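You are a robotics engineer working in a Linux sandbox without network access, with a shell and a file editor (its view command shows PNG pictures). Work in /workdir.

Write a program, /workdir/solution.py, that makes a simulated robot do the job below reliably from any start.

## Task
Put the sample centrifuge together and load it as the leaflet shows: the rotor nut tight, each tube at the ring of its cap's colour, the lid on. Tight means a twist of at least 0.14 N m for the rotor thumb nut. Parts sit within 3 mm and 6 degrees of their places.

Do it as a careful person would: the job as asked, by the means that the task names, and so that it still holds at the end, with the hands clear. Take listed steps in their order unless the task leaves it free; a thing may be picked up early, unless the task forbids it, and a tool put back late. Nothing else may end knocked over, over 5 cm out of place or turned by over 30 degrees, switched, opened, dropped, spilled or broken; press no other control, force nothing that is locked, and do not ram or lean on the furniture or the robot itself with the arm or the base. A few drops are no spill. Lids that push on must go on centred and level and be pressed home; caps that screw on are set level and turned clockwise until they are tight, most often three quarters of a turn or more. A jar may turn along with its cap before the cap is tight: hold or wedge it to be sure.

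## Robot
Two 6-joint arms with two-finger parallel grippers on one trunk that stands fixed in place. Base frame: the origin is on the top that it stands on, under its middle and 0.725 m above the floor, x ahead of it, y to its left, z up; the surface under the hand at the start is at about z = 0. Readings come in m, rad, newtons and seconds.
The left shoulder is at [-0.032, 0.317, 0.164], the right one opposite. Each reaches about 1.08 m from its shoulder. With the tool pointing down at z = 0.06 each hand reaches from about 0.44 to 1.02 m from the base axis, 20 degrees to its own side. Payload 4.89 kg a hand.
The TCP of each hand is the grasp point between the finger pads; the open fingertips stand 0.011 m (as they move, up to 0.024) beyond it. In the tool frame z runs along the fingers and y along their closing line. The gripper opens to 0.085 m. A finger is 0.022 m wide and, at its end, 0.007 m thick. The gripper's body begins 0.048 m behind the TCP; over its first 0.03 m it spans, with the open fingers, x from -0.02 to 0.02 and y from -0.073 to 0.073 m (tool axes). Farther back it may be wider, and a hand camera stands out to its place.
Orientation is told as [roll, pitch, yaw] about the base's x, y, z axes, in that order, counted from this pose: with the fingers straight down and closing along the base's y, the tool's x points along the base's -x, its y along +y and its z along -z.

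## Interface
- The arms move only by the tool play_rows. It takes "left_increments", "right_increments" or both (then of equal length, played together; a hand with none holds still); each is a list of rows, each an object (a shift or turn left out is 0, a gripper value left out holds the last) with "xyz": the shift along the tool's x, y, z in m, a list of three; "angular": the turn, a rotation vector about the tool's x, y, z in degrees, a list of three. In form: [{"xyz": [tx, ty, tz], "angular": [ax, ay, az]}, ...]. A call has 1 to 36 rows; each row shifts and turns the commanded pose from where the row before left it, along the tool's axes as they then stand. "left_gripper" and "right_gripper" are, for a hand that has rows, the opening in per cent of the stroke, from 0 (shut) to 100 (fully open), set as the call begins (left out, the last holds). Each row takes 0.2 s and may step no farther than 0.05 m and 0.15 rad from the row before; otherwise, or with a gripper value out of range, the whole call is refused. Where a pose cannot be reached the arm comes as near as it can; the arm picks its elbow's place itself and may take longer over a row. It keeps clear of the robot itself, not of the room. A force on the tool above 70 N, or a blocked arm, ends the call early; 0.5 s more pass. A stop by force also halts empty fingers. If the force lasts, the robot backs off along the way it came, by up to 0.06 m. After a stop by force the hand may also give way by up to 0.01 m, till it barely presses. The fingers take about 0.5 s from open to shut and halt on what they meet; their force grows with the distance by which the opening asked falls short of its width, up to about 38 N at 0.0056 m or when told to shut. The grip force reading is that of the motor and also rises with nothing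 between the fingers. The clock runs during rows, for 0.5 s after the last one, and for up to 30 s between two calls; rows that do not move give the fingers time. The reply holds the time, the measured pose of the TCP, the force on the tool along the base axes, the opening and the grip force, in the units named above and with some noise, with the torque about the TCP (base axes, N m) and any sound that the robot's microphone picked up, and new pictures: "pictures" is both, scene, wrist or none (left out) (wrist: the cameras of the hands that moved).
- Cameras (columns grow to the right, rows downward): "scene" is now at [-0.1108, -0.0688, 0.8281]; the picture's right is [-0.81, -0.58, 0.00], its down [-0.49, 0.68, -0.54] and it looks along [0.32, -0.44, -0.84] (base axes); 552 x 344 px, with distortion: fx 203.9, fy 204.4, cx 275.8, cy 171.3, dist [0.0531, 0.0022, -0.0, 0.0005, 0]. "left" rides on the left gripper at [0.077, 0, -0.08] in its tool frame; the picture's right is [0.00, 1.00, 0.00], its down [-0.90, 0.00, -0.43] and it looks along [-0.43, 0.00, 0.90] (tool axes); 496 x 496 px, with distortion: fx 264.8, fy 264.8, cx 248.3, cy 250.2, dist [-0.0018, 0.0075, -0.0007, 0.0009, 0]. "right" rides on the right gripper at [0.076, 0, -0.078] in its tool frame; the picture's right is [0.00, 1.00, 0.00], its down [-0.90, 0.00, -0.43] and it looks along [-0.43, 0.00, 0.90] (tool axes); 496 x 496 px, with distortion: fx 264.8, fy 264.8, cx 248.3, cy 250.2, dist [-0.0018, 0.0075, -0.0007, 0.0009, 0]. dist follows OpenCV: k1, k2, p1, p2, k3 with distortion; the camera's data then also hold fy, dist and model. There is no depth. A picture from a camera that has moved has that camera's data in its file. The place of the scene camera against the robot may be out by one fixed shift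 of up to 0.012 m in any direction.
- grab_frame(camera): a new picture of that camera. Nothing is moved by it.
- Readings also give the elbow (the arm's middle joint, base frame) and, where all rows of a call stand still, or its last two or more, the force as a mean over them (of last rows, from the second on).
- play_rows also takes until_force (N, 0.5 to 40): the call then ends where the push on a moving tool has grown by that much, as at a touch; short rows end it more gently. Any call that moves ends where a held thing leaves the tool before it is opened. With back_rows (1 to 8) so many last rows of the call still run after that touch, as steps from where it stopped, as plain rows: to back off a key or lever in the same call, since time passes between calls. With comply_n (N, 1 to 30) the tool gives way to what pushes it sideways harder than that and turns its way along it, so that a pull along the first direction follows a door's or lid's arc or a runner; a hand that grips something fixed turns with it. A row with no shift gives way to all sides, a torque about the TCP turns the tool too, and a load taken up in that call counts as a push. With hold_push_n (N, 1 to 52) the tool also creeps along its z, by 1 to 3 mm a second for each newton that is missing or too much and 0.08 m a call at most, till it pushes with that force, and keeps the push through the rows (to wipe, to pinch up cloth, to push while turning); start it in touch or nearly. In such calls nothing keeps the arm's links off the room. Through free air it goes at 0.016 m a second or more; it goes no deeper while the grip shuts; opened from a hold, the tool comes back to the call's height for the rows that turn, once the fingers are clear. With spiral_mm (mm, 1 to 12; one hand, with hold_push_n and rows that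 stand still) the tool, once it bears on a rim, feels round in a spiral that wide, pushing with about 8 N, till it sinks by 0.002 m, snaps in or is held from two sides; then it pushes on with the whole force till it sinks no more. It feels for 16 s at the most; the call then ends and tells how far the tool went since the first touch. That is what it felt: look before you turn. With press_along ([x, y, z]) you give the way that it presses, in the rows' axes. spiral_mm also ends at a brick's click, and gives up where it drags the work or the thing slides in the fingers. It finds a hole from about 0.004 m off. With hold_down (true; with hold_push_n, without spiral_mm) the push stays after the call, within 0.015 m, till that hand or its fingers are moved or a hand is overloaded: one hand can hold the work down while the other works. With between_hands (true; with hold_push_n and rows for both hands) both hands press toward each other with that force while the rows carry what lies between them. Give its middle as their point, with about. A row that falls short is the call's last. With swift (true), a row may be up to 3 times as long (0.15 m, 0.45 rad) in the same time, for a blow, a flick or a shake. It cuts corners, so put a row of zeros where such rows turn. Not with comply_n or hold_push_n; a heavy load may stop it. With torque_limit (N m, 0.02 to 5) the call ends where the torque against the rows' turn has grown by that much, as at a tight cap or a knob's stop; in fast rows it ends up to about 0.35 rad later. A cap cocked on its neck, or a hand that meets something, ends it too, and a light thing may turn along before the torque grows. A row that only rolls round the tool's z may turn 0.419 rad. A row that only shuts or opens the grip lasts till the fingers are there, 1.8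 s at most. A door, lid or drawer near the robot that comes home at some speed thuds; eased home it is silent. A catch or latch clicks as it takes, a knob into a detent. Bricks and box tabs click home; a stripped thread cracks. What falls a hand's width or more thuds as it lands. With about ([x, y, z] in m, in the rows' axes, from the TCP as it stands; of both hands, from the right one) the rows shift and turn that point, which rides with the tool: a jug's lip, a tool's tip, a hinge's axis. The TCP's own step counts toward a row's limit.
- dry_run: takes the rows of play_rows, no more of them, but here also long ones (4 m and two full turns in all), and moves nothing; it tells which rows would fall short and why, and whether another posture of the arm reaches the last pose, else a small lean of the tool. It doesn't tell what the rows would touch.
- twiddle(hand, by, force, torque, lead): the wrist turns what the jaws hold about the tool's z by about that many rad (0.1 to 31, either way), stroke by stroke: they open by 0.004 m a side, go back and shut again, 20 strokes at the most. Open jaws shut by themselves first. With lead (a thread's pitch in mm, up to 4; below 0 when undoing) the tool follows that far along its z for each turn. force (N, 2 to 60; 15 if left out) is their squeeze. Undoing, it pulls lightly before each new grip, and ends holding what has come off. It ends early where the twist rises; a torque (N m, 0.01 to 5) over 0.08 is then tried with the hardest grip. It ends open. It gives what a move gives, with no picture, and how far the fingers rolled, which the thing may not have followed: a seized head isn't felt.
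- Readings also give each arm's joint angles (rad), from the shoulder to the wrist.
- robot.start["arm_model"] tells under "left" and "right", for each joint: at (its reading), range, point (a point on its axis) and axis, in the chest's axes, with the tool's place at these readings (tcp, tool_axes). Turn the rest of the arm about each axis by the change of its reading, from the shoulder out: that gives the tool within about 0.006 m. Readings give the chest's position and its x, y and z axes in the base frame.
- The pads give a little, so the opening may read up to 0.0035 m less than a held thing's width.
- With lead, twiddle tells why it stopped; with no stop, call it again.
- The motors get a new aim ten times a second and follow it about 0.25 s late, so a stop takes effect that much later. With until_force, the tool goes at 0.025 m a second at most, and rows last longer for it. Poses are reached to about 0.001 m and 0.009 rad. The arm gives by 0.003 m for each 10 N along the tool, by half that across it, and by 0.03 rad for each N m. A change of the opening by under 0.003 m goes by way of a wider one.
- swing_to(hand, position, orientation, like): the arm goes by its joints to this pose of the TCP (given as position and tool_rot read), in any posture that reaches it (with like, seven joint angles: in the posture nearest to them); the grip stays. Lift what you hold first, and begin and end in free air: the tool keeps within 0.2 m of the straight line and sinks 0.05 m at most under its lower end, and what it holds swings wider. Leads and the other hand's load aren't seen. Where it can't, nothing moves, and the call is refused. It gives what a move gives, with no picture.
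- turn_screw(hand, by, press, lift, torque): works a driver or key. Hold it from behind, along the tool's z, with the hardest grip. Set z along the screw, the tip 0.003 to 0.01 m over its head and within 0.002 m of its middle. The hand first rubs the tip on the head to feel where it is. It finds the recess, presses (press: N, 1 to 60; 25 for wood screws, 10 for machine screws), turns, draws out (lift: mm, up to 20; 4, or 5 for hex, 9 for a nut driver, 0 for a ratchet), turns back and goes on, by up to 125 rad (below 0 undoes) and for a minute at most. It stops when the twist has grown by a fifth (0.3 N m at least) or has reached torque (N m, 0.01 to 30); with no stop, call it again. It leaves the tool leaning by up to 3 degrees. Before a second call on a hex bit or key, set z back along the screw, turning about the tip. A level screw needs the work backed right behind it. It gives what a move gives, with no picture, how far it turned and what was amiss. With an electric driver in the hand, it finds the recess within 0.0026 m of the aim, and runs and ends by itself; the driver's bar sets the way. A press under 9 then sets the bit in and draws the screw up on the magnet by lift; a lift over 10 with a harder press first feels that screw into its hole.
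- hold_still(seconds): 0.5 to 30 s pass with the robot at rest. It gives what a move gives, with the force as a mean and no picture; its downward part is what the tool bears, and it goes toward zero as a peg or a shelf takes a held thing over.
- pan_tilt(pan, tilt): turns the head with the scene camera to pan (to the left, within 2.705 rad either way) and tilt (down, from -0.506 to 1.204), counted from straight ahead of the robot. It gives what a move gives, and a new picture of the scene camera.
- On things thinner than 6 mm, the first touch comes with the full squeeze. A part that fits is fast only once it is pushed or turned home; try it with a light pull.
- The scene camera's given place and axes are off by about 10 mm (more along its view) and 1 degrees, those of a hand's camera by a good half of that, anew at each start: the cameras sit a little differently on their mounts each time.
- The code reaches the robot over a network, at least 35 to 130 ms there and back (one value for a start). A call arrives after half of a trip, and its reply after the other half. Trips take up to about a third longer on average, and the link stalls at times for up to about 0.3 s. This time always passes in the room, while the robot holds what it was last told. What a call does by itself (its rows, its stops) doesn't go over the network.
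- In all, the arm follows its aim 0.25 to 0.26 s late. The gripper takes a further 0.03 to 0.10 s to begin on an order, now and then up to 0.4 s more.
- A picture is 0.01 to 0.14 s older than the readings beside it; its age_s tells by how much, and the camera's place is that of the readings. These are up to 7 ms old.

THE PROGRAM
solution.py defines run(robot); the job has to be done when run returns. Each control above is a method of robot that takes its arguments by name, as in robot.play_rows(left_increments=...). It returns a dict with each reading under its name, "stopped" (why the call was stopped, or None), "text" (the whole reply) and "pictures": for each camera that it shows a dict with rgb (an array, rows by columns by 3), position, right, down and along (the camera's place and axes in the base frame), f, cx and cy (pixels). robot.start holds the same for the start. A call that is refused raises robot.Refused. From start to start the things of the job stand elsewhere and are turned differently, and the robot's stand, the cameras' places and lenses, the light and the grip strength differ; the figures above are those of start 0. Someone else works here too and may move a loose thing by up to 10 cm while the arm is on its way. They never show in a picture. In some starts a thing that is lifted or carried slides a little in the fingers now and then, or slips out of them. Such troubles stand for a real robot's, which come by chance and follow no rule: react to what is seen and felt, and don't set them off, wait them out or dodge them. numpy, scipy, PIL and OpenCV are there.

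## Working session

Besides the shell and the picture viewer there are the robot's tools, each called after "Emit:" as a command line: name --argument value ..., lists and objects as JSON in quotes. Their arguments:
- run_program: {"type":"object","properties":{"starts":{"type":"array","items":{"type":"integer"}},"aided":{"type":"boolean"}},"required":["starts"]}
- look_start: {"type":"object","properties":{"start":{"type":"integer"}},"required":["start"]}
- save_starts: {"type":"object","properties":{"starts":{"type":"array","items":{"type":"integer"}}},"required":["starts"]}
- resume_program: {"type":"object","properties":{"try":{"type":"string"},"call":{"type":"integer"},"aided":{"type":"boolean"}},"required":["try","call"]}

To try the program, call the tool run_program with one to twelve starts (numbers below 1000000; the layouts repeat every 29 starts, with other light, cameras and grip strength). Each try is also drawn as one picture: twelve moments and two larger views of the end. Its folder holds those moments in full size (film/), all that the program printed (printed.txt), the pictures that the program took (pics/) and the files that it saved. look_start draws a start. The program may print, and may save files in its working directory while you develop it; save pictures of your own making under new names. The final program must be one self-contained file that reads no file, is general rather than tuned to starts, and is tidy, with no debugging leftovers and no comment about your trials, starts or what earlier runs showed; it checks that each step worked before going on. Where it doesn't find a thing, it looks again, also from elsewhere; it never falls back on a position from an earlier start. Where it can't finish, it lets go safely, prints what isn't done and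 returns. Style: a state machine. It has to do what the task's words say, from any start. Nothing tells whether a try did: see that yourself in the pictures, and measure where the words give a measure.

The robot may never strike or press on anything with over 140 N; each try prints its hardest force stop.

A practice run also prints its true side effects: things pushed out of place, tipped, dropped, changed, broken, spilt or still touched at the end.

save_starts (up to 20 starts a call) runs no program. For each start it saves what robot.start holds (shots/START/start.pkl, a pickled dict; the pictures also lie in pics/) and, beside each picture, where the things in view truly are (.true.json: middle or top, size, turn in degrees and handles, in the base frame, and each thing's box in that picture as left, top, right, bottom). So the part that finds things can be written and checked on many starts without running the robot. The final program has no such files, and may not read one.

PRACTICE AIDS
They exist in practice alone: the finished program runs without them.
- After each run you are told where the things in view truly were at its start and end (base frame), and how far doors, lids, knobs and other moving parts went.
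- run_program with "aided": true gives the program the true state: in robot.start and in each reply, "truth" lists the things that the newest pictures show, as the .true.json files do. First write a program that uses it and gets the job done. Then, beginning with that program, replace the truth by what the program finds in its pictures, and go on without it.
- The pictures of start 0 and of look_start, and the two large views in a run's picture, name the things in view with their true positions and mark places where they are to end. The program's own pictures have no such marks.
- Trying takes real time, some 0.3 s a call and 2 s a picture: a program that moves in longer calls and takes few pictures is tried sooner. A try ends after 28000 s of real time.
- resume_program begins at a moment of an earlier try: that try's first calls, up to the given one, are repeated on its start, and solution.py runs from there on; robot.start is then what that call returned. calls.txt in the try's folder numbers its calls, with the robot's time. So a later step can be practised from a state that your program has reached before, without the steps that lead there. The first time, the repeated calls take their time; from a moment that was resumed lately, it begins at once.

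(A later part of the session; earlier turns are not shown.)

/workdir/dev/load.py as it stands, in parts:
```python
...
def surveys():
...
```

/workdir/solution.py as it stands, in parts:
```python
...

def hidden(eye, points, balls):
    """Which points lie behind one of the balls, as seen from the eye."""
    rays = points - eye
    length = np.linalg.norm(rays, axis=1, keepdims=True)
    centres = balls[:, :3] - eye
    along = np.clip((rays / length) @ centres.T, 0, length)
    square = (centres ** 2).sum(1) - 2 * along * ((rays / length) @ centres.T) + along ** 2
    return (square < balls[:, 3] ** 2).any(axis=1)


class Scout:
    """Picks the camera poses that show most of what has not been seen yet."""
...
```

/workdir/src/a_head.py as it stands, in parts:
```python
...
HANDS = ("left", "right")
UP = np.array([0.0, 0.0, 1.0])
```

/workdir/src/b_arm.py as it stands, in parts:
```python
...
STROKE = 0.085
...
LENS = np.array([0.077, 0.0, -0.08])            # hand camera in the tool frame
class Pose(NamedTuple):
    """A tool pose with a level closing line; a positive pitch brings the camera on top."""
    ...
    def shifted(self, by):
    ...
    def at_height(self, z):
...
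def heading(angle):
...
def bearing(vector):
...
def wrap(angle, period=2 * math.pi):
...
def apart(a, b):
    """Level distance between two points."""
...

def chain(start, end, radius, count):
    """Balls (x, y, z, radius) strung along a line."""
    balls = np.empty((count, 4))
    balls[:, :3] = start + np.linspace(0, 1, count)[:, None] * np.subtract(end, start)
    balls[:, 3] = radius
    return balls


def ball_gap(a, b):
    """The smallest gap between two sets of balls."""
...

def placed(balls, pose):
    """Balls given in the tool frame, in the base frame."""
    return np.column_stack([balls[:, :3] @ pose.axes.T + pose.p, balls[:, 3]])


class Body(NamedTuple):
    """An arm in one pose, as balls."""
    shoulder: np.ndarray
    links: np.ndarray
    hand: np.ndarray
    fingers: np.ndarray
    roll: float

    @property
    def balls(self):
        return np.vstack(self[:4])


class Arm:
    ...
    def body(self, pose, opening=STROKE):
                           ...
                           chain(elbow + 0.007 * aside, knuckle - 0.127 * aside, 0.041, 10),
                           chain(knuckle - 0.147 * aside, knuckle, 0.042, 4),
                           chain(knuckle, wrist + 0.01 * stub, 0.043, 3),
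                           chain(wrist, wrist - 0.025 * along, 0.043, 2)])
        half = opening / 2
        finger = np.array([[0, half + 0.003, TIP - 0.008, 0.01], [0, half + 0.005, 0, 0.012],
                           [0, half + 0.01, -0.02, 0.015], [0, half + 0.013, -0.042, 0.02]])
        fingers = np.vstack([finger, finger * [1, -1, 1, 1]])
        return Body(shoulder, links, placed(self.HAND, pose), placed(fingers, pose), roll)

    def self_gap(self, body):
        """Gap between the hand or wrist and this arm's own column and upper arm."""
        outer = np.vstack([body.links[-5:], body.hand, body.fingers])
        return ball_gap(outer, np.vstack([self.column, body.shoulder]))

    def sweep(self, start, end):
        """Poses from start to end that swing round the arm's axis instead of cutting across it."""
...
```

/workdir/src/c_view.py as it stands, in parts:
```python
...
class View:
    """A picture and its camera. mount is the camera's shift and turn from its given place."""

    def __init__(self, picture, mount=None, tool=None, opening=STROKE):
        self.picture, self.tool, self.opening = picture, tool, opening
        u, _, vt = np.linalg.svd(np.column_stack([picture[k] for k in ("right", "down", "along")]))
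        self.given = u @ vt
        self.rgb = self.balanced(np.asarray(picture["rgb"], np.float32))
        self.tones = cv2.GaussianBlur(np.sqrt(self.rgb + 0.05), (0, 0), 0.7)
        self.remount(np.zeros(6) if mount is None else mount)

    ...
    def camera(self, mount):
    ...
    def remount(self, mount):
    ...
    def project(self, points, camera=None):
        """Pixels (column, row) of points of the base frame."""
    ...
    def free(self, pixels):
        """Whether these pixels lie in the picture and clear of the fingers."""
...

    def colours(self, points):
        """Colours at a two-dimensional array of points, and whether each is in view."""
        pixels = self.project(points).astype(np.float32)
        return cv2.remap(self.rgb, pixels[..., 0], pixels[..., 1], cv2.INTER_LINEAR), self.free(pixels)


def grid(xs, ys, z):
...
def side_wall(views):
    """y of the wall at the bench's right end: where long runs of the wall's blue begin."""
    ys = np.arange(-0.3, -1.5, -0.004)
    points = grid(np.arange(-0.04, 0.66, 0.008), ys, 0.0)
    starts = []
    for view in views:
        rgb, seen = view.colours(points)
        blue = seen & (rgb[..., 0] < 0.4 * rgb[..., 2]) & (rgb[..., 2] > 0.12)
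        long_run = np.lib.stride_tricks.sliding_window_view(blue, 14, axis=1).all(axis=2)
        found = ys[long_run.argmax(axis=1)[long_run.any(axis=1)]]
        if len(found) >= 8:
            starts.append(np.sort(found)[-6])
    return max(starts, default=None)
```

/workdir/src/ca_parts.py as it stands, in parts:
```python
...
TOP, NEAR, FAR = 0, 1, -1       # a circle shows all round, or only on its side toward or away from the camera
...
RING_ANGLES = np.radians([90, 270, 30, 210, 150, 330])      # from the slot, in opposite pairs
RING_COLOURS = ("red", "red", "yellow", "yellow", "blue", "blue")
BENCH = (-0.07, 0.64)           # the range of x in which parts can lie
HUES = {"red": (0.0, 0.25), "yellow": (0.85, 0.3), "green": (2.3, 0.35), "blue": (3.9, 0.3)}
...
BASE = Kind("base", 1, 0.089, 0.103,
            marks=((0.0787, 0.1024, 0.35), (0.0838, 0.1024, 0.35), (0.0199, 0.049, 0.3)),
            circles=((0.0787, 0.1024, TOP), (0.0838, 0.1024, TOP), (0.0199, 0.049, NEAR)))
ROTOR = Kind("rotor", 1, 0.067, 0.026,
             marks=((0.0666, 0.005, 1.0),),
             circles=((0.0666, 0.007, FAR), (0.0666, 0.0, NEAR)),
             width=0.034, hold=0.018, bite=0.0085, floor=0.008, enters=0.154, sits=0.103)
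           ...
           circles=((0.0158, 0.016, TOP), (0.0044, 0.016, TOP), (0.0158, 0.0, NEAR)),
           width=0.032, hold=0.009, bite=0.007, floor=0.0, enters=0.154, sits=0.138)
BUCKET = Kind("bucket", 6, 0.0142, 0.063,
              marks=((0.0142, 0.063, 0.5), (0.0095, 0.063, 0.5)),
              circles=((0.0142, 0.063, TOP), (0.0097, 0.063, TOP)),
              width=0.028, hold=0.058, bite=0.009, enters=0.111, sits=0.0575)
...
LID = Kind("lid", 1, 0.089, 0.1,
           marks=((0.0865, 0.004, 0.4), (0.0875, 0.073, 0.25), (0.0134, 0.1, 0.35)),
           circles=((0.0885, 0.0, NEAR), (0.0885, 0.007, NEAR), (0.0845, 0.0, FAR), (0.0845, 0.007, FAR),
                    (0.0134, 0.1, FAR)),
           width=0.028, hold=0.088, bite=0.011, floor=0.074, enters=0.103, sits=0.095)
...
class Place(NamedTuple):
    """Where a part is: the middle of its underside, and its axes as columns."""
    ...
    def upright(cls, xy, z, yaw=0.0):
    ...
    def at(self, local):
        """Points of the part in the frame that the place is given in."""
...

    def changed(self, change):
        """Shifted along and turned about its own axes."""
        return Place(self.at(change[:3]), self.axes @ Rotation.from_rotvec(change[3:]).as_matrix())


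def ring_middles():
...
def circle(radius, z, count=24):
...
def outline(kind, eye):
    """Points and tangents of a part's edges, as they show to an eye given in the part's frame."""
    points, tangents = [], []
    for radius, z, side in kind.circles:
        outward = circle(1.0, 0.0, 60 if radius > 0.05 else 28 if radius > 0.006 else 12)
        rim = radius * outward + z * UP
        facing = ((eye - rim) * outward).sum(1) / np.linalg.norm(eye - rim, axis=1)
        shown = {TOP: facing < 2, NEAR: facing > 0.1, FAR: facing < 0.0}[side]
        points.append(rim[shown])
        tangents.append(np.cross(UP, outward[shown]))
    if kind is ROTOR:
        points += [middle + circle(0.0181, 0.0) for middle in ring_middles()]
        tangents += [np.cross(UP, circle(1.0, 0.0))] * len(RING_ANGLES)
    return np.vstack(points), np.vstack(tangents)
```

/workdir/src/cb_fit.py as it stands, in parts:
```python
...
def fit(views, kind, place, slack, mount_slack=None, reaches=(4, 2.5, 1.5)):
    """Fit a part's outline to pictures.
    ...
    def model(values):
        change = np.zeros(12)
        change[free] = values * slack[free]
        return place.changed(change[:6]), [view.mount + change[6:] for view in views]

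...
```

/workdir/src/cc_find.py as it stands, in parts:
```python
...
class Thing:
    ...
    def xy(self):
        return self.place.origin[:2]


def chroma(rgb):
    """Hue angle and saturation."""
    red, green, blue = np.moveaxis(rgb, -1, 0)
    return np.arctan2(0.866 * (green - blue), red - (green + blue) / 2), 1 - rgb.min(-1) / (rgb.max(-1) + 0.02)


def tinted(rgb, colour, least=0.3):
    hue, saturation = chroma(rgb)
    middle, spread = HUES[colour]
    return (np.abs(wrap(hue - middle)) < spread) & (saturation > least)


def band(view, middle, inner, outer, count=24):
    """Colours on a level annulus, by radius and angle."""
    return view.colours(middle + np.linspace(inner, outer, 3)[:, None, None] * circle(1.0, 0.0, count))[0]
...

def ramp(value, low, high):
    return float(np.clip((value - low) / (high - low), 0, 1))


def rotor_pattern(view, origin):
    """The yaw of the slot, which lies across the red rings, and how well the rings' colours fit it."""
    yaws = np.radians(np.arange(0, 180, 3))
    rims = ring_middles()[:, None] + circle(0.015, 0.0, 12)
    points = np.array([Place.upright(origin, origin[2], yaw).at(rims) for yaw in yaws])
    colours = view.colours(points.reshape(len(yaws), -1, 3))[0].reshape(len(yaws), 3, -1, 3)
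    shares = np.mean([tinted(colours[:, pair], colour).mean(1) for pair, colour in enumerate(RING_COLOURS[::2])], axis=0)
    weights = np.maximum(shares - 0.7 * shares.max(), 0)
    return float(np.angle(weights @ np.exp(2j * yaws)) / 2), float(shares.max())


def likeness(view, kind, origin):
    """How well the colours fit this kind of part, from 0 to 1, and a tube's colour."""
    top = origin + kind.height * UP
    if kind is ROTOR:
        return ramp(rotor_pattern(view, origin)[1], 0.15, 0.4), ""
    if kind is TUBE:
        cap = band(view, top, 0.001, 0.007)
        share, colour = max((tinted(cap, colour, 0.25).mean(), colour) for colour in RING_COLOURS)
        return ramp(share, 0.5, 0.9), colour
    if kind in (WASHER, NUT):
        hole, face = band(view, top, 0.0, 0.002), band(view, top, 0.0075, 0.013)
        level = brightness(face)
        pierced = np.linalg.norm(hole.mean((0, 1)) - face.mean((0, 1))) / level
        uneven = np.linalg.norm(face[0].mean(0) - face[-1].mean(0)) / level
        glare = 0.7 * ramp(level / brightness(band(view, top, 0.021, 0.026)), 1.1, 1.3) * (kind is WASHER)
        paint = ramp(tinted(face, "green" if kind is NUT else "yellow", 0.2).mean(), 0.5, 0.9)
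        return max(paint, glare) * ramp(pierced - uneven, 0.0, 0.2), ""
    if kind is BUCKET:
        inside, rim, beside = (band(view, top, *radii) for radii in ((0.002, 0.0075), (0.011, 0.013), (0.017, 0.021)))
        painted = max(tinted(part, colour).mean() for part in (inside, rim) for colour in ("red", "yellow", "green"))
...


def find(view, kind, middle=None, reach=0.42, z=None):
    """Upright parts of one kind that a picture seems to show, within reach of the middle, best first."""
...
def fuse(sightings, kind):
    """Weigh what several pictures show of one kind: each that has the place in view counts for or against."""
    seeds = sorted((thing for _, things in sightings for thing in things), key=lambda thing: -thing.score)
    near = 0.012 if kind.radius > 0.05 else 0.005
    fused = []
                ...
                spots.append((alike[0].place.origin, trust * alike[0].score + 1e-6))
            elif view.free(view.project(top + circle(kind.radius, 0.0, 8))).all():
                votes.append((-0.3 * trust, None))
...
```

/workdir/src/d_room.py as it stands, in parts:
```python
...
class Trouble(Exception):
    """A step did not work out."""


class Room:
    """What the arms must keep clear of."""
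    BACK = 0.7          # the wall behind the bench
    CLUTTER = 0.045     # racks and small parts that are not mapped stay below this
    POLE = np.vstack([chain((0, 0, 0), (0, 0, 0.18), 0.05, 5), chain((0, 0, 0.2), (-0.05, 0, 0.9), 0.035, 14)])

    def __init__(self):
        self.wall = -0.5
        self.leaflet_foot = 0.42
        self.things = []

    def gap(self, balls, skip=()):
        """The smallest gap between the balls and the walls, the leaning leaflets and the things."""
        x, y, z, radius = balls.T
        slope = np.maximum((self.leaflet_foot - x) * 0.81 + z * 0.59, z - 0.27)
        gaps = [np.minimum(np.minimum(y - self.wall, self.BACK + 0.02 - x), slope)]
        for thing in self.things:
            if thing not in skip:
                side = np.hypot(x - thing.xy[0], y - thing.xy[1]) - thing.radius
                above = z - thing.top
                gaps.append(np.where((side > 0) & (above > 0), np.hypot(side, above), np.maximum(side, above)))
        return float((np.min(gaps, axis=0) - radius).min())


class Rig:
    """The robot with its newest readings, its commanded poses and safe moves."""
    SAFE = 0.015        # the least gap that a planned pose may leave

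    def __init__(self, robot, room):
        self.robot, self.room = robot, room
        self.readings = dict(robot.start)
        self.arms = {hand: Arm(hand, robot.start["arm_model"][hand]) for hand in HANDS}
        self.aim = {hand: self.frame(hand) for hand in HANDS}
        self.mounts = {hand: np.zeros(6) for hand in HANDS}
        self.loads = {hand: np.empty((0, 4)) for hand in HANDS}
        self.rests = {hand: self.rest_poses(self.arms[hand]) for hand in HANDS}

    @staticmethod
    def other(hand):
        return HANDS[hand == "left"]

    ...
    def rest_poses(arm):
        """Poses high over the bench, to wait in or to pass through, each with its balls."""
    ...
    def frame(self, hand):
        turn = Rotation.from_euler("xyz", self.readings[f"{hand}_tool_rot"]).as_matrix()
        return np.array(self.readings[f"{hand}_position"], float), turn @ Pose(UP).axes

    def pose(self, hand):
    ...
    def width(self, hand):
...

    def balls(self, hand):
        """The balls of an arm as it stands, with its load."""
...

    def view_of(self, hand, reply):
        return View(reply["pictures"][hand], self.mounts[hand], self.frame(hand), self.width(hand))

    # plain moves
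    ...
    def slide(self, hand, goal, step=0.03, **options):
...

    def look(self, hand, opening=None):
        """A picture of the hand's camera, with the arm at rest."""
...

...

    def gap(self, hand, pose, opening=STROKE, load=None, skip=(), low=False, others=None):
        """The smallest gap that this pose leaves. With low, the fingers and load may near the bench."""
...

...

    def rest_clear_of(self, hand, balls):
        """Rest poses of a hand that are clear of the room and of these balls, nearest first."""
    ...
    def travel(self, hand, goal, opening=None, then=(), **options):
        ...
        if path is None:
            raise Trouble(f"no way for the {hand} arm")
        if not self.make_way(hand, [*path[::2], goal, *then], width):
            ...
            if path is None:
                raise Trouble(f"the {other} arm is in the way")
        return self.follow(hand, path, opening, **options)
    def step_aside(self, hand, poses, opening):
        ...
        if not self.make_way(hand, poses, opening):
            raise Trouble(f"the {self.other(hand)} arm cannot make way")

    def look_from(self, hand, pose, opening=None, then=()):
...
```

View /workdir/m.png

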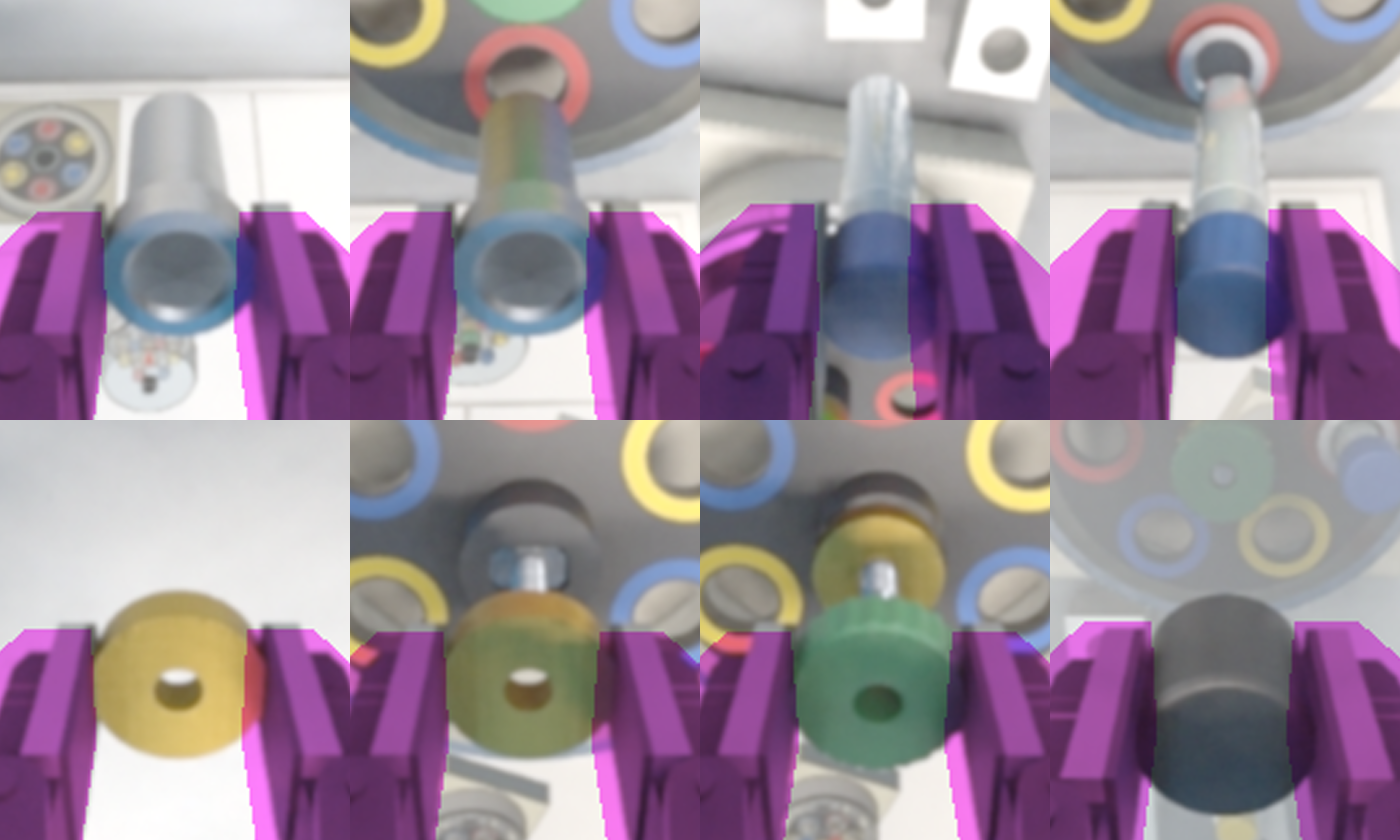

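```bash
cd /workdir && python3 - <<'E'
import re
def sub(p,old,new,cnt=1):
    s=open(p).read()
    assert old in s,(p,old)
    open(p,'w').write(s.replace(old,new) if cnt==0 else s.replace(old,new,cnt))
# ---- arm
p='/workdir/src/b_arm.py'
sub(p,'''    fingers: np.ndarray
    roll: float
''','''    fingers: np.ndarray
    roll: float
    aside: np.ndarray           # the way that the shoulder housing points
''')
sub(p,"placed(fingers, pose), roll)","placed(fingers, pose), roll, aside)")
sub(p,'''    def self_gap(self, body):
        """Gap between the hand or wrist and this arm's own column and upper arm."""
        outer = np.vstack([body.links[-5:], body.hand, body.fingers])
''','''    def self_gap(self, body, load):
        """Gap between the wrist, hand or load and this arm's own column and upper arm."""
        outer = np.vstack([body.links[-5:], body.hand, body.fingers, load])
''')
sub(p,'''def placed(balls, pose):''','''def hidden(eye, points, balls):
    """Which points lie behind one of the balls, as seen from the eye."""
    rays = points - eye
    length = np.linalg.norm(rays, axis=1, keepdims=True)
    centres = balls[:, :3] - eye
    ahead = (rays / length) @ centres.T
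    along = np.clip(ahead, 0, length)
    return ((centres ** 2).sum(1) - 2 * along * ahead + along ** 2 < balls[:, 3] ** 2).any(axis=1)


def placed(balls, pose):''')
sub(p,'''def chain(''','''def ramp(value, low, high):
    """0 at low and 1 at high, with a straight line between."""
    return float(np.clip((value - low) / (high - low), 0, 1))


def chain(''')
# ---- view
p='/workdir/src/c_view.py'
sub(p,'''    def __init__(self, picture, mount=None, tool=None, opening=STROKE):
        self.picture, self.tool, self.opening = picture, tool, opening
''','''    def __init__(self, picture, mount=None, tool=None, opening=STROKE, hand=None, screens=np.empty((0, 4))):
        self.picture, self.tool, self.opening, self.hand, self.screens = picture, tool, opening, hand, screens
''')
sub(p,'''    def colours(self, points):''','''    def shows(self, points):
        """Whether all of these points are in view, with no part of the robot before them."""
        return self.free(self.project(points)).all() and not hidden(self.eye, points, self.screens).any()

    def roughness(self, points):
        """The strength of the picture's edges at these points."""
        pixels = self.project(points).astype(np.float32).reshape(1, -1, 2)
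        left, right, above, below = (cv2.remap(self.tones, pixels + np.float32(step), None, cv2.INTER_LINEAR)[0]
                                     for step in ((-1.5, 0), (1.5, 0), (0, -1.5), (0, 1.5)))
        return np.sqrt(((right - left) ** 2 + (below - above) ** 2).sum(1))

    def colours(self, points):''')
sub(p,"np.arange(-0.04, 0.66, 0.008)","np.arange(-0.04, 0.58, 0.008)")
# ---- parts
p='/workdir/src/ca_parts.py'
sub(p,'''    def changed(self, change):
        """Shifted along and turned about its own axes."""
        return Place(self.at(change[:3]), self.axes @ Rotation.from_rotvec(change[3:]).as_matrix())
''','''    def changed(self, change, pivot=0.0):
        """Shifted along its own axes, and turned about them at the height of the pivot."""
        axes = self.axes @ Rotation.from_rotvec(change[3:]).as_matrix()
        return Place(self.at(change[:3] + pivot * UP) - pivot * axes[:, 2], axes)
''')
sub(p,'''        tangents += [np.cross(UP, circle(1.0, 0.0))] * len(RING_ANGLES)
''','''        tangents += [np.cross(UP, circle(1.0, 0.0))] * len(RING_ANGLES)
    if kind is BASE:
        for quarter, (tang, length) in enumerate([(0.0086, 0.003), (0.0055, 0.0062)] * 2):
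            out, along = heading(quarter * math.pi / 2), heading((quarter + 1) * math.pi / 2)
            points += [tang * out + step * along + 0.127 * UP for step in np.linspace(-length, length, 8)]
            points += [0.095 * out + side * step * along + 0.047 * UP
                       for step in np.linspace(0.068, 0.086, 5) for side in (1, -1)]
            tangents += [along] * 18
''')
sub(p,"(0.0838, 0.1024, TOP), (0.0199, 0.049, NEAR)))","(0.0838, 0.1024, TOP), (0.0199, 0.049, TOP)))")
sub(p,"enters=0.154, sits=0.138)","enters=0.154, sits=0.146)")
sub(p,"circles=((0.0142, 0.063, TOP), (0.0097, 0.063, TOP)),","circles=((0.0142, 0.063, TOP), (0.0097, 0.063, TOP), (0.0105, 0.001, NEAR)),")
sub(p,'''RING_COLOURS = ("red", "red", "yellow", "yellow", "blue", "blue")
''','''COLOURS = ("red", "yellow", "blue")
ROTOR_TOP = 0.111               # z of the rings, once the rotor is on
NUT_TIGHT = 0.138               # z of the nut's underside, once it is screwed down
''')
s=open(p).read()
s+='''

def balls_of(kind, place):
    """Balls that hold a part."""
    size = min(kind.radius + 0.002, 0.022)
    rim = circle(max(kind.radius - size, 0.0), 0.0, 12 if kind.radius > size else 1)
    end = min(size, kind.height / 2) if kind.radius > size else 0.4 * min(size, kind.height)
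    levels = np.linspace(end, kind.height - end, math.ceil(kind.height / (1.5 * size)))
    middles = place.at(np.vstack([rim + level * UP for level in levels]))
    return np.column_stack([middles, np.full(len(middles), size)])
'''
open(p,'w').write(s)
sub('/workdir/src/cb_fit.py',"place.changed(change[:6])","place.changed(change[:6], kind.hold)")
# ---- find
p='/workdir/src/cc_find.py'
sub(p,'''def ramp(value, low, high):
    return float(np.clip((value - low) / (high - low), 0, 1))


''','')
sub(p,'''    colours = view.colours(points.reshape(len(yaws), -1, 3))[0].reshape(len(yaws), 3, -1, 3)
    shares = np.mean([tinted(colours[:, pair], colour).mean(1) for pair, colour in enumerate(RING_COLOURS[::2])], axis=0)
''','''    colours = view.colours(points.reshape(len(yaws), -1, 3))[0].reshape(len(yaws), 3, -1, 3)
    red, yellow, blue = (tinted(colours, colour).mean(2) for colour in COLOURS)
    shares = (red[:, 0] + np.maximum(yellow[:, 1] + blue[:, 2], blue[:, 1] + yellow[:, 2])) / 3
''')
sub(p,"for colour in RING_COLOURS)","for colour in COLOURS)")
sub(p,"near = 0.012 if kind.radius > 0.05 else 0.005","near = 0.025 if kind.radius > 0.05 else 0.005")
sub(p,"elif view.free(view.project(top + circle(kind.radius, 0.0, 8))).all():","elif view.shows(top + circle(kind.radius, 0.0, 8)):")
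sub(p,'''        return self.place.origin[:2]
''','''        return self.place.origin[:2]

    @property
    def sure(self):
        return self.score > (0.4 if self.kind.radius > 0.05 else 0.85)

    def cylinders(self):
        """Upright cylinders (x, y, radius, top) that hold it."""
        kind, z = self.kind, self.place.origin[2]
        if kind is BASE:
            corners = self.place.at(circle(0.1, 0.05, 4))
            return [(*self.xy, kind.radius, kind.height), (*self.xy, 0.06, 0.163),
                    *((x, y, 0.036, top) for x, y, top in corners)]
        if kind in (ROTOR, LID):
            return [(*self.xy, kind.radius, z + kind.floor), (*self.xy, kind.width / 2, z + kind.height)]
        return [(*self.xy, kind.radius, z + kind.height)]
''')
# ---- room
p='/workdir/src/d_room.py'; s=open(p).read()
a=s.index('class Room'); b=s.index('class Rig')
s=s[:a]+'''class Room:
    """What the arms must keep clear of."""
    POLE = np.vstack([chain((0, 0, 0), (0, 0, 0.18), 0.05, 5), chain((0, 0, 0.2), (-0.05, 0, 0.9), 0.035, 14)])

    def __init__(self):
        self.wall = -0.5            # y of the wall at the bench's right end
        self.back = 0.62            # x of the wall behind the bench; leaflets lean on it
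        self.clutter = 0.16         # what is not mapped stays below this
        self.base = None
        self.things = []
        self.nooks = []             # points known to lie in front of the leaflets

    def add(self, thing):
        self.things.append(thing)
        self.nooks.append(thing.xy + (thing.kind.radius + 0.015, 0))

    def remove(self, thing):
        if thing in self.things:
            self.things.remove(thing)

    def wall_gap(self, balls):
        x, y, z, radius = balls.T
        foot = np.full(len(balls), self.back - 0.235)
        for nook in self.nooks:
            if nook[0] > self.back - 0.235:
                foot = np.where(np.abs(y - nook[1]) < 0.11, np.maximum(foot, nook[0]), foot)
        leaflets = np.maximum((foot - x) * 0.81 + z * 0.59, z - 0.27)
        return float((np.minimum(np.minimum(y - self.wall, self.back + 0.02 - x), leaflets) - radius).min())

    def thing_gap(self, balls, skip=()):
        things = [thing for thing in (self.base, *self.things) if thing and thing not in skip]
        if not things or not len(balls):
            return 1.0
        x, y, radius, top = np.array([row for thing in things for row in thing.cylinders()]).T
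        side = np.hypot(balls[:, :1] - x, balls[:, 1:2] - y) - radius
        above = balls[:, 2:3] - top
        gaps = np.where((side > 0) & (above > 0), np.hypot(side, above), np.maximum(side, above))
        return float((gaps - balls[:, 3:]).min())


'''+s[b:]
s=s.replace('''    SAFE = 0.015        # the least gap that a planned pose may leave
''','''    SAFE = 0.008        # the least gap that a planned pose may leave
''')
s=s.replace('''        self.rests = {hand: self.rest_poses(self.arms[hand]) for hand in HANDS}
''','''        self.rests = {hand: self.rest_poses(self.arms[hand]) for hand in HANDS}
        self.stops = {hand: min(0.26, self.housing_angle(hand) - 0.02) for hand in HANDS}
''')
s=s.replace('''        return np.array(self.readings[f"{hand}_position"], float), turn @ Pose(UP).axes
''','''        return Place(np.array(self.readings[f"{hand}_position"], float), turn @ Pose(UP).axes)
''')
s=s.replace('''    def balls(self, hand):''','''    def housing_angle(self, hand):
        """How far the shoulder housing points from straight ahead toward the other arm."""
        return math.pi / 2 + self.arms[hand].side * self.readings[f"{hand}_joint angles"][0]

    def balls(self, hand):''')
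s=s.replace('''        return View(reply["pictures"][hand], self.mounts[hand], self.frame(hand), self.width(hand))
''','''        return View(reply["pictures"][hand], self.mounts[hand], self.frame(hand), self.width(hand), hand,
                    self.screens(hand, self.pose(hand)))

    def screens(self, hand, pose):
        """Balls for those parts of the robot that may hide the bench from a hand in this pose."""
        arm = self.arms[hand]
        body = arm.body(pose)
        return np.vstack([arm.column, self.balls(self.other(hand)), Room.POLE, *([body.shoulder] if body else [])])
''')
a=s.index('    def gap(self, hand, pose'); b=s.index('    def rest_clear_of')
s=s[:a]+'''    def housing_free(self, hand, body):
        """Whether the shoulder housing, which hangs as low as the bowl's lip, misses the centrifuge."""
        arm = self.arms[hand]
        if self.stops:
            return wrap(arm.side * bearing(body.aside) - math.pi / 2) + math.pi / 2 > self.stops[hand]
        offset = self.room.base.place.origin - arm.foot
        along, across = offset @ body.aside, abs(np.cross(offset, body.aside)[2])
        return along < 0 or math.hypot(max(along - 0.194, 0), max(across - 0.018, 0)) > 0.0838

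    def gap(self, hand, pose, opening=STROKE, load=None, skip=(), low=False, others=None):
        """The smallest gap that this pose leaves.

        The fingers and the load may touch the things in skip; with low, they may near the bench.
        """
        arm, room = self.arms[hand], self.room
        body = arm.body(pose, opening)
        if body is None or not self.housing_free(hand, body):
            return -1.0
        load = placed(self.loads[hand] if load is None else load, pose)
        ends, middle = np.vstack([body.fingers, load]), np.vstack([body.links, body.hand])
        balls = np.vstack([body.shoulder, middle, ends])
        high = middle if low else np.vstack([middle, ends])
        if others is None:
            others = self.arms[self.other(hand)].column
        return min(room.wall_gap(balls[:len(balls) - low * len(load)]), room.thing_gap(middle),
                   room.thing_gap(body.shoulder, [room.base]), room.thing_gap(ends, skip) + 0.008 * low,
                   float((high[:, 2] - high[:, 3]).min()) - room.clutter + 0.015,
                   arm.self_gap(body, load) - 0.008, ball_gap(balls, np.vstack([others, Room.POLE])) - 0.008)

    def route(self, hand, goal, opening, others):
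        """Poses to the goal that leave a safe gap, or close to an end the gap that this end leaves."""
        arm, start = self.arms[hand], self.pose(hand)

        def gap(pose):
            return self.gap(hand, pose, opening, others=others)

        def clear(pose, least):
            near = [end_gap - 0.003 for end, end_gap in ends if np.linalg.norm(pose.p - end.p) < 0.1]
            return gap(pose) >= max(min([least, *near]), -0.9)

        def lifted(pose, z):
            return pose.at_height(max(pose.p[2], z))

        ends = [(end, gap(end)) for end in (start, goal)]
        detours = sorted((pose for pose, _ in self.rests[hand]),
                         key=lambda via: np.linalg.norm(via.p - start.p) + np.linalg.norm(via.p - goal.p))
        direct = [[]] + [[lifted(start, z), lifted(goal, z)] for z in (0.2, 0.25, 0.3, 0.36, 0.44)]
        around = [[lifted(start, z), via, lifted(goal, z)] for via in detours[:50] for z in (0.3, 0.2)]
        for least, plans in ((0.03, direct), (0.02, direct), (0.02, around), (self.SAFE, direct + around)):
            for plan in plans:
                stops = [start, *plan, goal]
                path = [pose for a, b in zip(stops, stops[1:]) for pose in arm.sweep(a, b)]
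                if all(clear(pose, least) for pose in path):
                    return path
        return None

'''+s[b:]
s=s.replace('''    def look(self, hand, opening=None):''','''    def settle(self, hand, goal):
        """Go to a pose close by, and once more by what the arm fell short of it."""
        self.slide(hand, goal, 0.01, rest=2)
        miss = goal.p - self.pose(hand).p
        if np.linalg.norm(miss[:2]) > 0.0005:
            self.slide(hand, goal.shifted(np.clip(0.8 * miss, -0.002, 0.002)), rest=2)
        return self.aim[hand][0] - goal.p

    def look(self, hand, opening=None):''')
open(p,'w').write(s)
E
cat > src/f_scout.py <<'E'


# ---------------------------------------------------------------- searching the bench

LENS_AXIS = np.array([-0.43, 0.0, 0.9026])
LENS_DOWN = np.array([-0.9026, 0.0, -0.43])


def aimed_at(target, distance, yaw, pitch):
    """The tool pose whose camera has the target in the middle of its picture."""
    pose = Pose(np.asarray(target, float), yaw, pitch)
    return pose.shifted(-pose.axes @ (LENS + distance * LENS_AXIS))


def eye_of(pose):
    return pose.p + pose.axes @ LENS


class Scout:
    """Looks for parts, each time from the camera pose that shows most of what is still unknown."""

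    def __init__(self, rig):
        self.rig, self.room = rig, rig.room
        self.hands = list(HANDS)        # those whose cameras can be trusted
        self.views = []
        self.cells = grid(np.arange(0.0, 0.61, 0.02), np.arange(-1.2, 0.73, 0.02), 0.02).reshape(-1, 3)
        self.posts = []
        for hand, x, y, yaw in itertools.product(HANDS, (0.12, 0.22, 0.32, 0.42), np.arange(-1.0, 0.65, 0.1),
                                                 np.radians(np.arange(-180, 180, 45))):
            pose = Pose(np.array([x, y, 0.29]), yaw, 0.25)
            if rig.arms[hand].body(pose):
                self.posts.append((hand, pose, self.sight(pose, self.cells)))

    @staticmethod
    def sight(pose, points):
        """How well each point shows from this pose, from 0 to 1, if nothing is in between."""
        local = (points - pose.p) @ pose.axes - LENS
        depth = np.maximum(local @ LENS_AXIS, 1e-3)
        across, down = np.abs(local[:, 1]) / depth, local @ LENS_DOWN / depth
        framed = (across < 0.82) & (down > -0.82) & ((down < 0.08) | (down < 0.5) & (across < 0.24))
        return (framed * np.clip((0.58 - np.linalg.norm(local, axis=1)) / 0.2, 0, 0.8)).astype(np.float32)

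    def interest(self, xy, radius):
        """Weights of the bench's cells: 1 round this point, and less farther off."""
        distance = np.linalg.norm(self.cells[:, :2] - xy, axis=1)
        return np.where(distance < radius, 1.0, 0.2 * (radius / np.maximum(distance, radius)) ** 2)

    def next_view(self, unseen, doubts, views):
        """Take the most telling picture and lower the weights in unseen by what it showed.

        A doubtful thing counts where the pose shows it from another side than the views did.
        """
        rig, room = self.rig, self.room
        unseen[self.cells[:, 1] < room.wall + 0.02] = 0
        tops = np.array([thing.place.at(thing.kind.height * UP) for thing in doubts]).reshape(-1, 3)
        eyes = [np.array([view.eye for view in views if view.shows(top[None])]).reshape(-1, 3) for top in tops]
        tall = [(*thing.xy, 0.05, 0.09) for thing in (room.base, *room.things) if thing and thing.kind.radius > 0.08]

        def gain(pose, sight, screens=np.empty((0, 4))):
            eye = eye_of(pose)
            fresh = [not (np.linalg.norm(earlier - eye, axis=1) < 0.13).any() for earlier in eyes]
            return float(sight @ unseen + 40 * (self.sight(pose, tops) * ~hidden(eye, tops, screens)) @ fresh)

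        choices = []
        for hand, pose, sight in sorted(self.posts, key=lambda post: -gain(*post[1:])):
            if len(choices) < 40 and hand in self.hands and rig.gap(hand, pose) > 0.025:
                screens = rig.screens(hand, pose)
                sight = sight * ~hidden(eye_of(pose), self.cells, np.vstack([screens, *tall]))
                choices.append((gain(pose, sight, screens), hand, pose, sight))
        for _, hand, pose, sight in sorted(choices, key=lambda choice: -choice[0])[:8]:
            try:
                self.views.append(rig.look_from(hand, pose, STROKE))
            except NoWay:
                continue
            unseen *= 1 - sight
            return self.views[-1]
        raise Trouble("no viewpoint can be reached")

    def search(self, wanted, unseen, limit, views=(), accept=lambda thing: True):
        """Take up to limit pictures, till the wanted number of each kind is sure. Returns the best finds."""
        views = [view for view in views if view.hand in self.hands]
        sightings = {kind: [(view, find(view, kind)) for view in views] for kind in wanted}
        for taken in itertools.count():
            found = [thing for kind, count in wanted.items()
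                     for thing in list(filter(accept, fuse(sightings[kind], kind)))[:count]]
            doubts = [thing for thing in found if not thing.sure]
            if taken == limit or len(found) - len(doubts) == sum(wanted.values()):
                return found
            views.append(self.next_view(unseen, doubts, views))
            for kind in wanted:
                sightings[kind].append((views[-1], find(views[-1], kind)))

    def poses_round(self, hand, target, count, pitches=(0.55, 0.2, -0.2)):
        """Reachable poses that show the target from directions as different as may be."""
        rig, arm, choices = self.rig, self.rig.arms[hand], []
        rim = target + circle(0.07, 0.0, 6)
        for yaw, pitch in itertools.product(np.radians(np.arange(-180, 180, 15)), pitches):
            for distance in (0.2, 0.23, 0.26, 0.3, 0.34):
                pose = aimed_at(target, distance, yaw, pitch)
                if rig.gap(hand, pose) > 0.022 and not hidden(eye_of(pose), rim, np.vstack(
                        [arm.body(pose).shoulder, Room.POLE, *(each.column for each in rig.arms.values())])).any():
                    choices.append((pose, 1 - 2 * (distance - 0.2)))
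                    break
        chosen = []

        def novelty(index):
            pose, nearness = choices[index]
            turns = [math.hypot(wrap(pose.yaw - other.yaw), 2 * (pose.pitch - other.pitch)) for other in chosen]
            return nearness * min(turns, default=1 + abs(arm.body(pose).roll) / 6)

        while choices and len(chosen) < count:
            chosen.append(choices.pop(max(range(len(choices)), key=novelty))[0])
        return sorted(chosen, key=lambda pose: arm.body(pose).roll)

    def views_round(self, hand, target, count, **options):
        views = []
        for pose in self.poses_round(hand, target, count, **options):
            try:
                views.append(self.rig.look_from(hand, pose, STROKE))
            except NoWay:
                continue
        return views

    def calibrate(self, hand, rotor):
        """Find how the hand's camera sits on its mount, from pictures of the rotor. Returns whether it worked."""
        views = self.views_round(hand, rotor.at(0.008 * UP), 5)
        self.views += views
        mount = mount_from(views, rotor)
        if mount is None:
            return False
        self.rig.mounts[hand] = mount
        for view in self.views:
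            if view.hand == hand:
                view.remount(mount)
        return True

    def spindle(self, hand):
        """The centrifuge's place, its x along the tang, from pictures taken straight over it."""
        guess = self.room.base.place
        views = self.views_round(hand, guess.at(0.11 * UP), 2, pitches=(0.445,))
        if not views:
            raise Trouble("the spindle cannot be looked at")
        middle = fit(views, BASE, guess, (0.003, 0.003, 0.001, 0, 0, 0), reaches=(7, 4, 2.5)).place.origin
        fits = [fit(views, BASE, Place.upright(middle, middle[2], yaw), (0.001, 0.001, 0.001, 0, 0, 0.1))
                for yaw in np.radians(np.arange(0, 180, 6))]
        best = max(fits, key=lambda each: each.match)
        if best.match < 0.5:
            raise Trouble("the spindle is not where it seemed to be")
        return best.place
E
cat >> src/cc_find.py <<'E'


def mount_from(views, rotor):
    """The camera's mount that makes its pictures of the rotor agree, or None if they do not."""
    seen = []
    for view in views:
        things = [thing for lift in (-0.014, -0.005, 0.005, 0.014)
                  for thing in find(view, ROTOR, rotor.origin, 0.13, rotor.origin[2] + lift)]
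        if things:
            guess = max(things, key=lambda thing: thing.score).place
            alone = fit([view], ROTOR, guess, (0.005, 0.005, 0.01, 0.02, 0.02, 0.05), reaches=(6, 4, 2.5, 1.5))
            if alone.match > 0.6:
                seen.append((view, alone.place))
    if len(seen) < 3:
        return None
    first = seen[0][1]
    start, rings = Place.upright(first.origin, rotor.origin[2], first.yaw), ring_middles()
    pixels = [view.project(place.at(rings if abs(wrap(place.yaw - first.yaw)) < 1.57 else rings * (-1, -1, 1)))
              for view, place in seen]
    mount_slack = np.array([0.006, 0.006, 0.01, 0.012, 0.012, 0.012])

    def misses(values):
        points = start.changed(np.array([*values[6:9], 0, 0, values[9]])).at(rings)
        off = [view.project(points, view.camera(values[:6])) - known for (view, _), known in zip(seen, pixels)]
        return np.concatenate([np.ravel(off) / 0.3, values[:6] / mount_slack, [values[8] / 0.001]])

    values = least_squares(misses, np.zeros(10), x_scale=0.01).x
    trial = [View(view.picture, values[:6], view.tool, view.opening) for view, _ in seen]
    joint = fit(trial, ROTOR, start.changed(np.array([*values[6:9], 0, 0, values[9]])),
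                (0.002, 0.002, 0.001, 0, 0, 0.02), mount_slack)
    return joint.mount if joint.match > 0.7 else None
E
python3 - <<'E'
p='/workdir/src/d_room.py'; s=open(p).read()
s=s.replace('''    """A step did not work out."""
''','''    """A step did not work out."""


class NoWay(Trouble):
    """A move was not begun, as no safe way was found for it."""
''')
s=s.replace('raise Trouble(f"no way for','raise NoWay(f"no way for').replace('raise Trouble(f"the {other} arm is in','raise NoWay(f"the {other} arm is in').replace('raise Trouble(f"the {self.other(hand)} arm cannot','raise NoWay(f"the {self.other(hand)} arm cannot')
open(p,'w').write(s)
E
cd dev; cat > t6.py <<'E'
from load import *
import time
M0=pickle.load(open('mounts.pkl','rb')); M={}
for s,views,T,wall in surveys():
    out=[]
    for k in (ROTOR,BASE):
        F=fuse([(v,find(v,k)) for h,v in views[:5]],k)
        tr=[c for (n,c),t in T.items() if n=={'base':'centrifuge base','rotor':'rotor'}[k.name]]
        out.append(' '.join('%.2f/%.0f'%(f.score,1e3*apart(f.xy,tr[0]) if tr else -1) for f in F[:2]))
        if k is ROTOR: ro=F[0].place if F else Place.upright(tr[0],0)
    for h in HANDS:
        vs=[v for hh,v in views[8:] if hh==h]
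        m=mount_from(vs,ro)
        out.append('None' if m is None else str(np.round((m-M0[s,h])[:3]*1e3,1)))
        M[s,h]=M0[s,h] if m is None else m
    for h,v in views: v.remount(M[s,h])
    b=fuse([(v,find(v,BASE)) for h,v in views[:8]],BASE)[0]
    print(s,*out,np.round(b.xy,4),'wall',[round(w-b.xy[1],3) for w in [side_wall([v]) for h,v in views] if w],sep=' | ')
pickle.dump(M,open('mounts2.pkl','wb'))
E
python3 t6.py
```

```text
0 | 1.02/8 | 0.64/3 | [ 0. -0. -0.] | [-0.1  0.  -0. ] | [ 0.331 -0.539] | wall | [np.float64(-0.553), np.float64(-0.553)]
1 | 1.38/2 | 0.80/0 | None | [ 0. -0. -0.] | [ 0.3295 -0.4418] | wall | [np.float64(-0.55), np.float64(-0.55)]
3 | 1.23/6 | 0.28/9 | [0. 0. 0.] | [-0.  0.  0.] | [0.2292 0.0085] | wall | []
4 | 1.06/3 | 0.84/2 | [ 0. -0.  0.] | [ 0. -0.  0.] | [ 0.3301 -0.4414] | wall | [np.float64(-0.551)]
5 | 0.52/3 | 0.59/2 | [-0. -0. -0.] | [ 0. -0.  0.] | [0.2811 0.0102] | wall | []
9 | 1.30/4 | 0.93/5 | [-0.  0. -0.] | [-0.  0.  0.] | [ 0.3324 -0.3391] | wall | [np.float64(-0.553), np.float64(-0.553)]
11 | 1.47/4 | 0.73/3 | [-0. -0. -0.] | [-0. -0.  0.] | [ 0.331  -0.3384] | wall | [np.float64(-0.554), np.float64(-0.554)]
13 | 0.97/14 | 0.32/-1 0.06/-1 | [ 6.6 -9.2 12.2] | [ 0.  0. -0.] | [0.3284 0.0096] | wall | []
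17 | 0.63/5 | 0.58/-1 | [-0.  0. -0.] | [ 0. -0.  0.] | [0.281  0.0102] | wall | []
19 | 1.52/3 | 0.61/-1 0.12/-1 | [ 0. -0.  0.] | [-7.1 -5.   9.9] | [0.2816 0.0101] | wall | [np.float64(-0.554)]
20 | 1.12/4 | 0.71/7 | [-0.9 12.8 13.7] | [ 0.  0. -0.] | [ 0.3292 -0.5403] | wall | [np.float64(-0.552), np.float64(-0.556)]
21 | 1.08/6 | 0.84/6 | [-0.  0. -0.] | [-0.  0. -0.] | [ 0.331  -0.1401] | wall | [np.float64(-0.552), np.float64(-0.556)]
22 | 1.51/1 | 0.48/2 0.11/192 | [ 0.  0. -0.] | [-0. -0. -0.] | [ 0.3303 -0.4391] | wall | [np.float64(-0.553), np.float64(-0.553)]
23 | 1.12/3 | 0.69/5 | [-0. -0.  0.] | [0. 0. 0.] | [ 0.3301 -0.5408] | wall | [np.float64(-0.551), np.float64(-0.555)]
```

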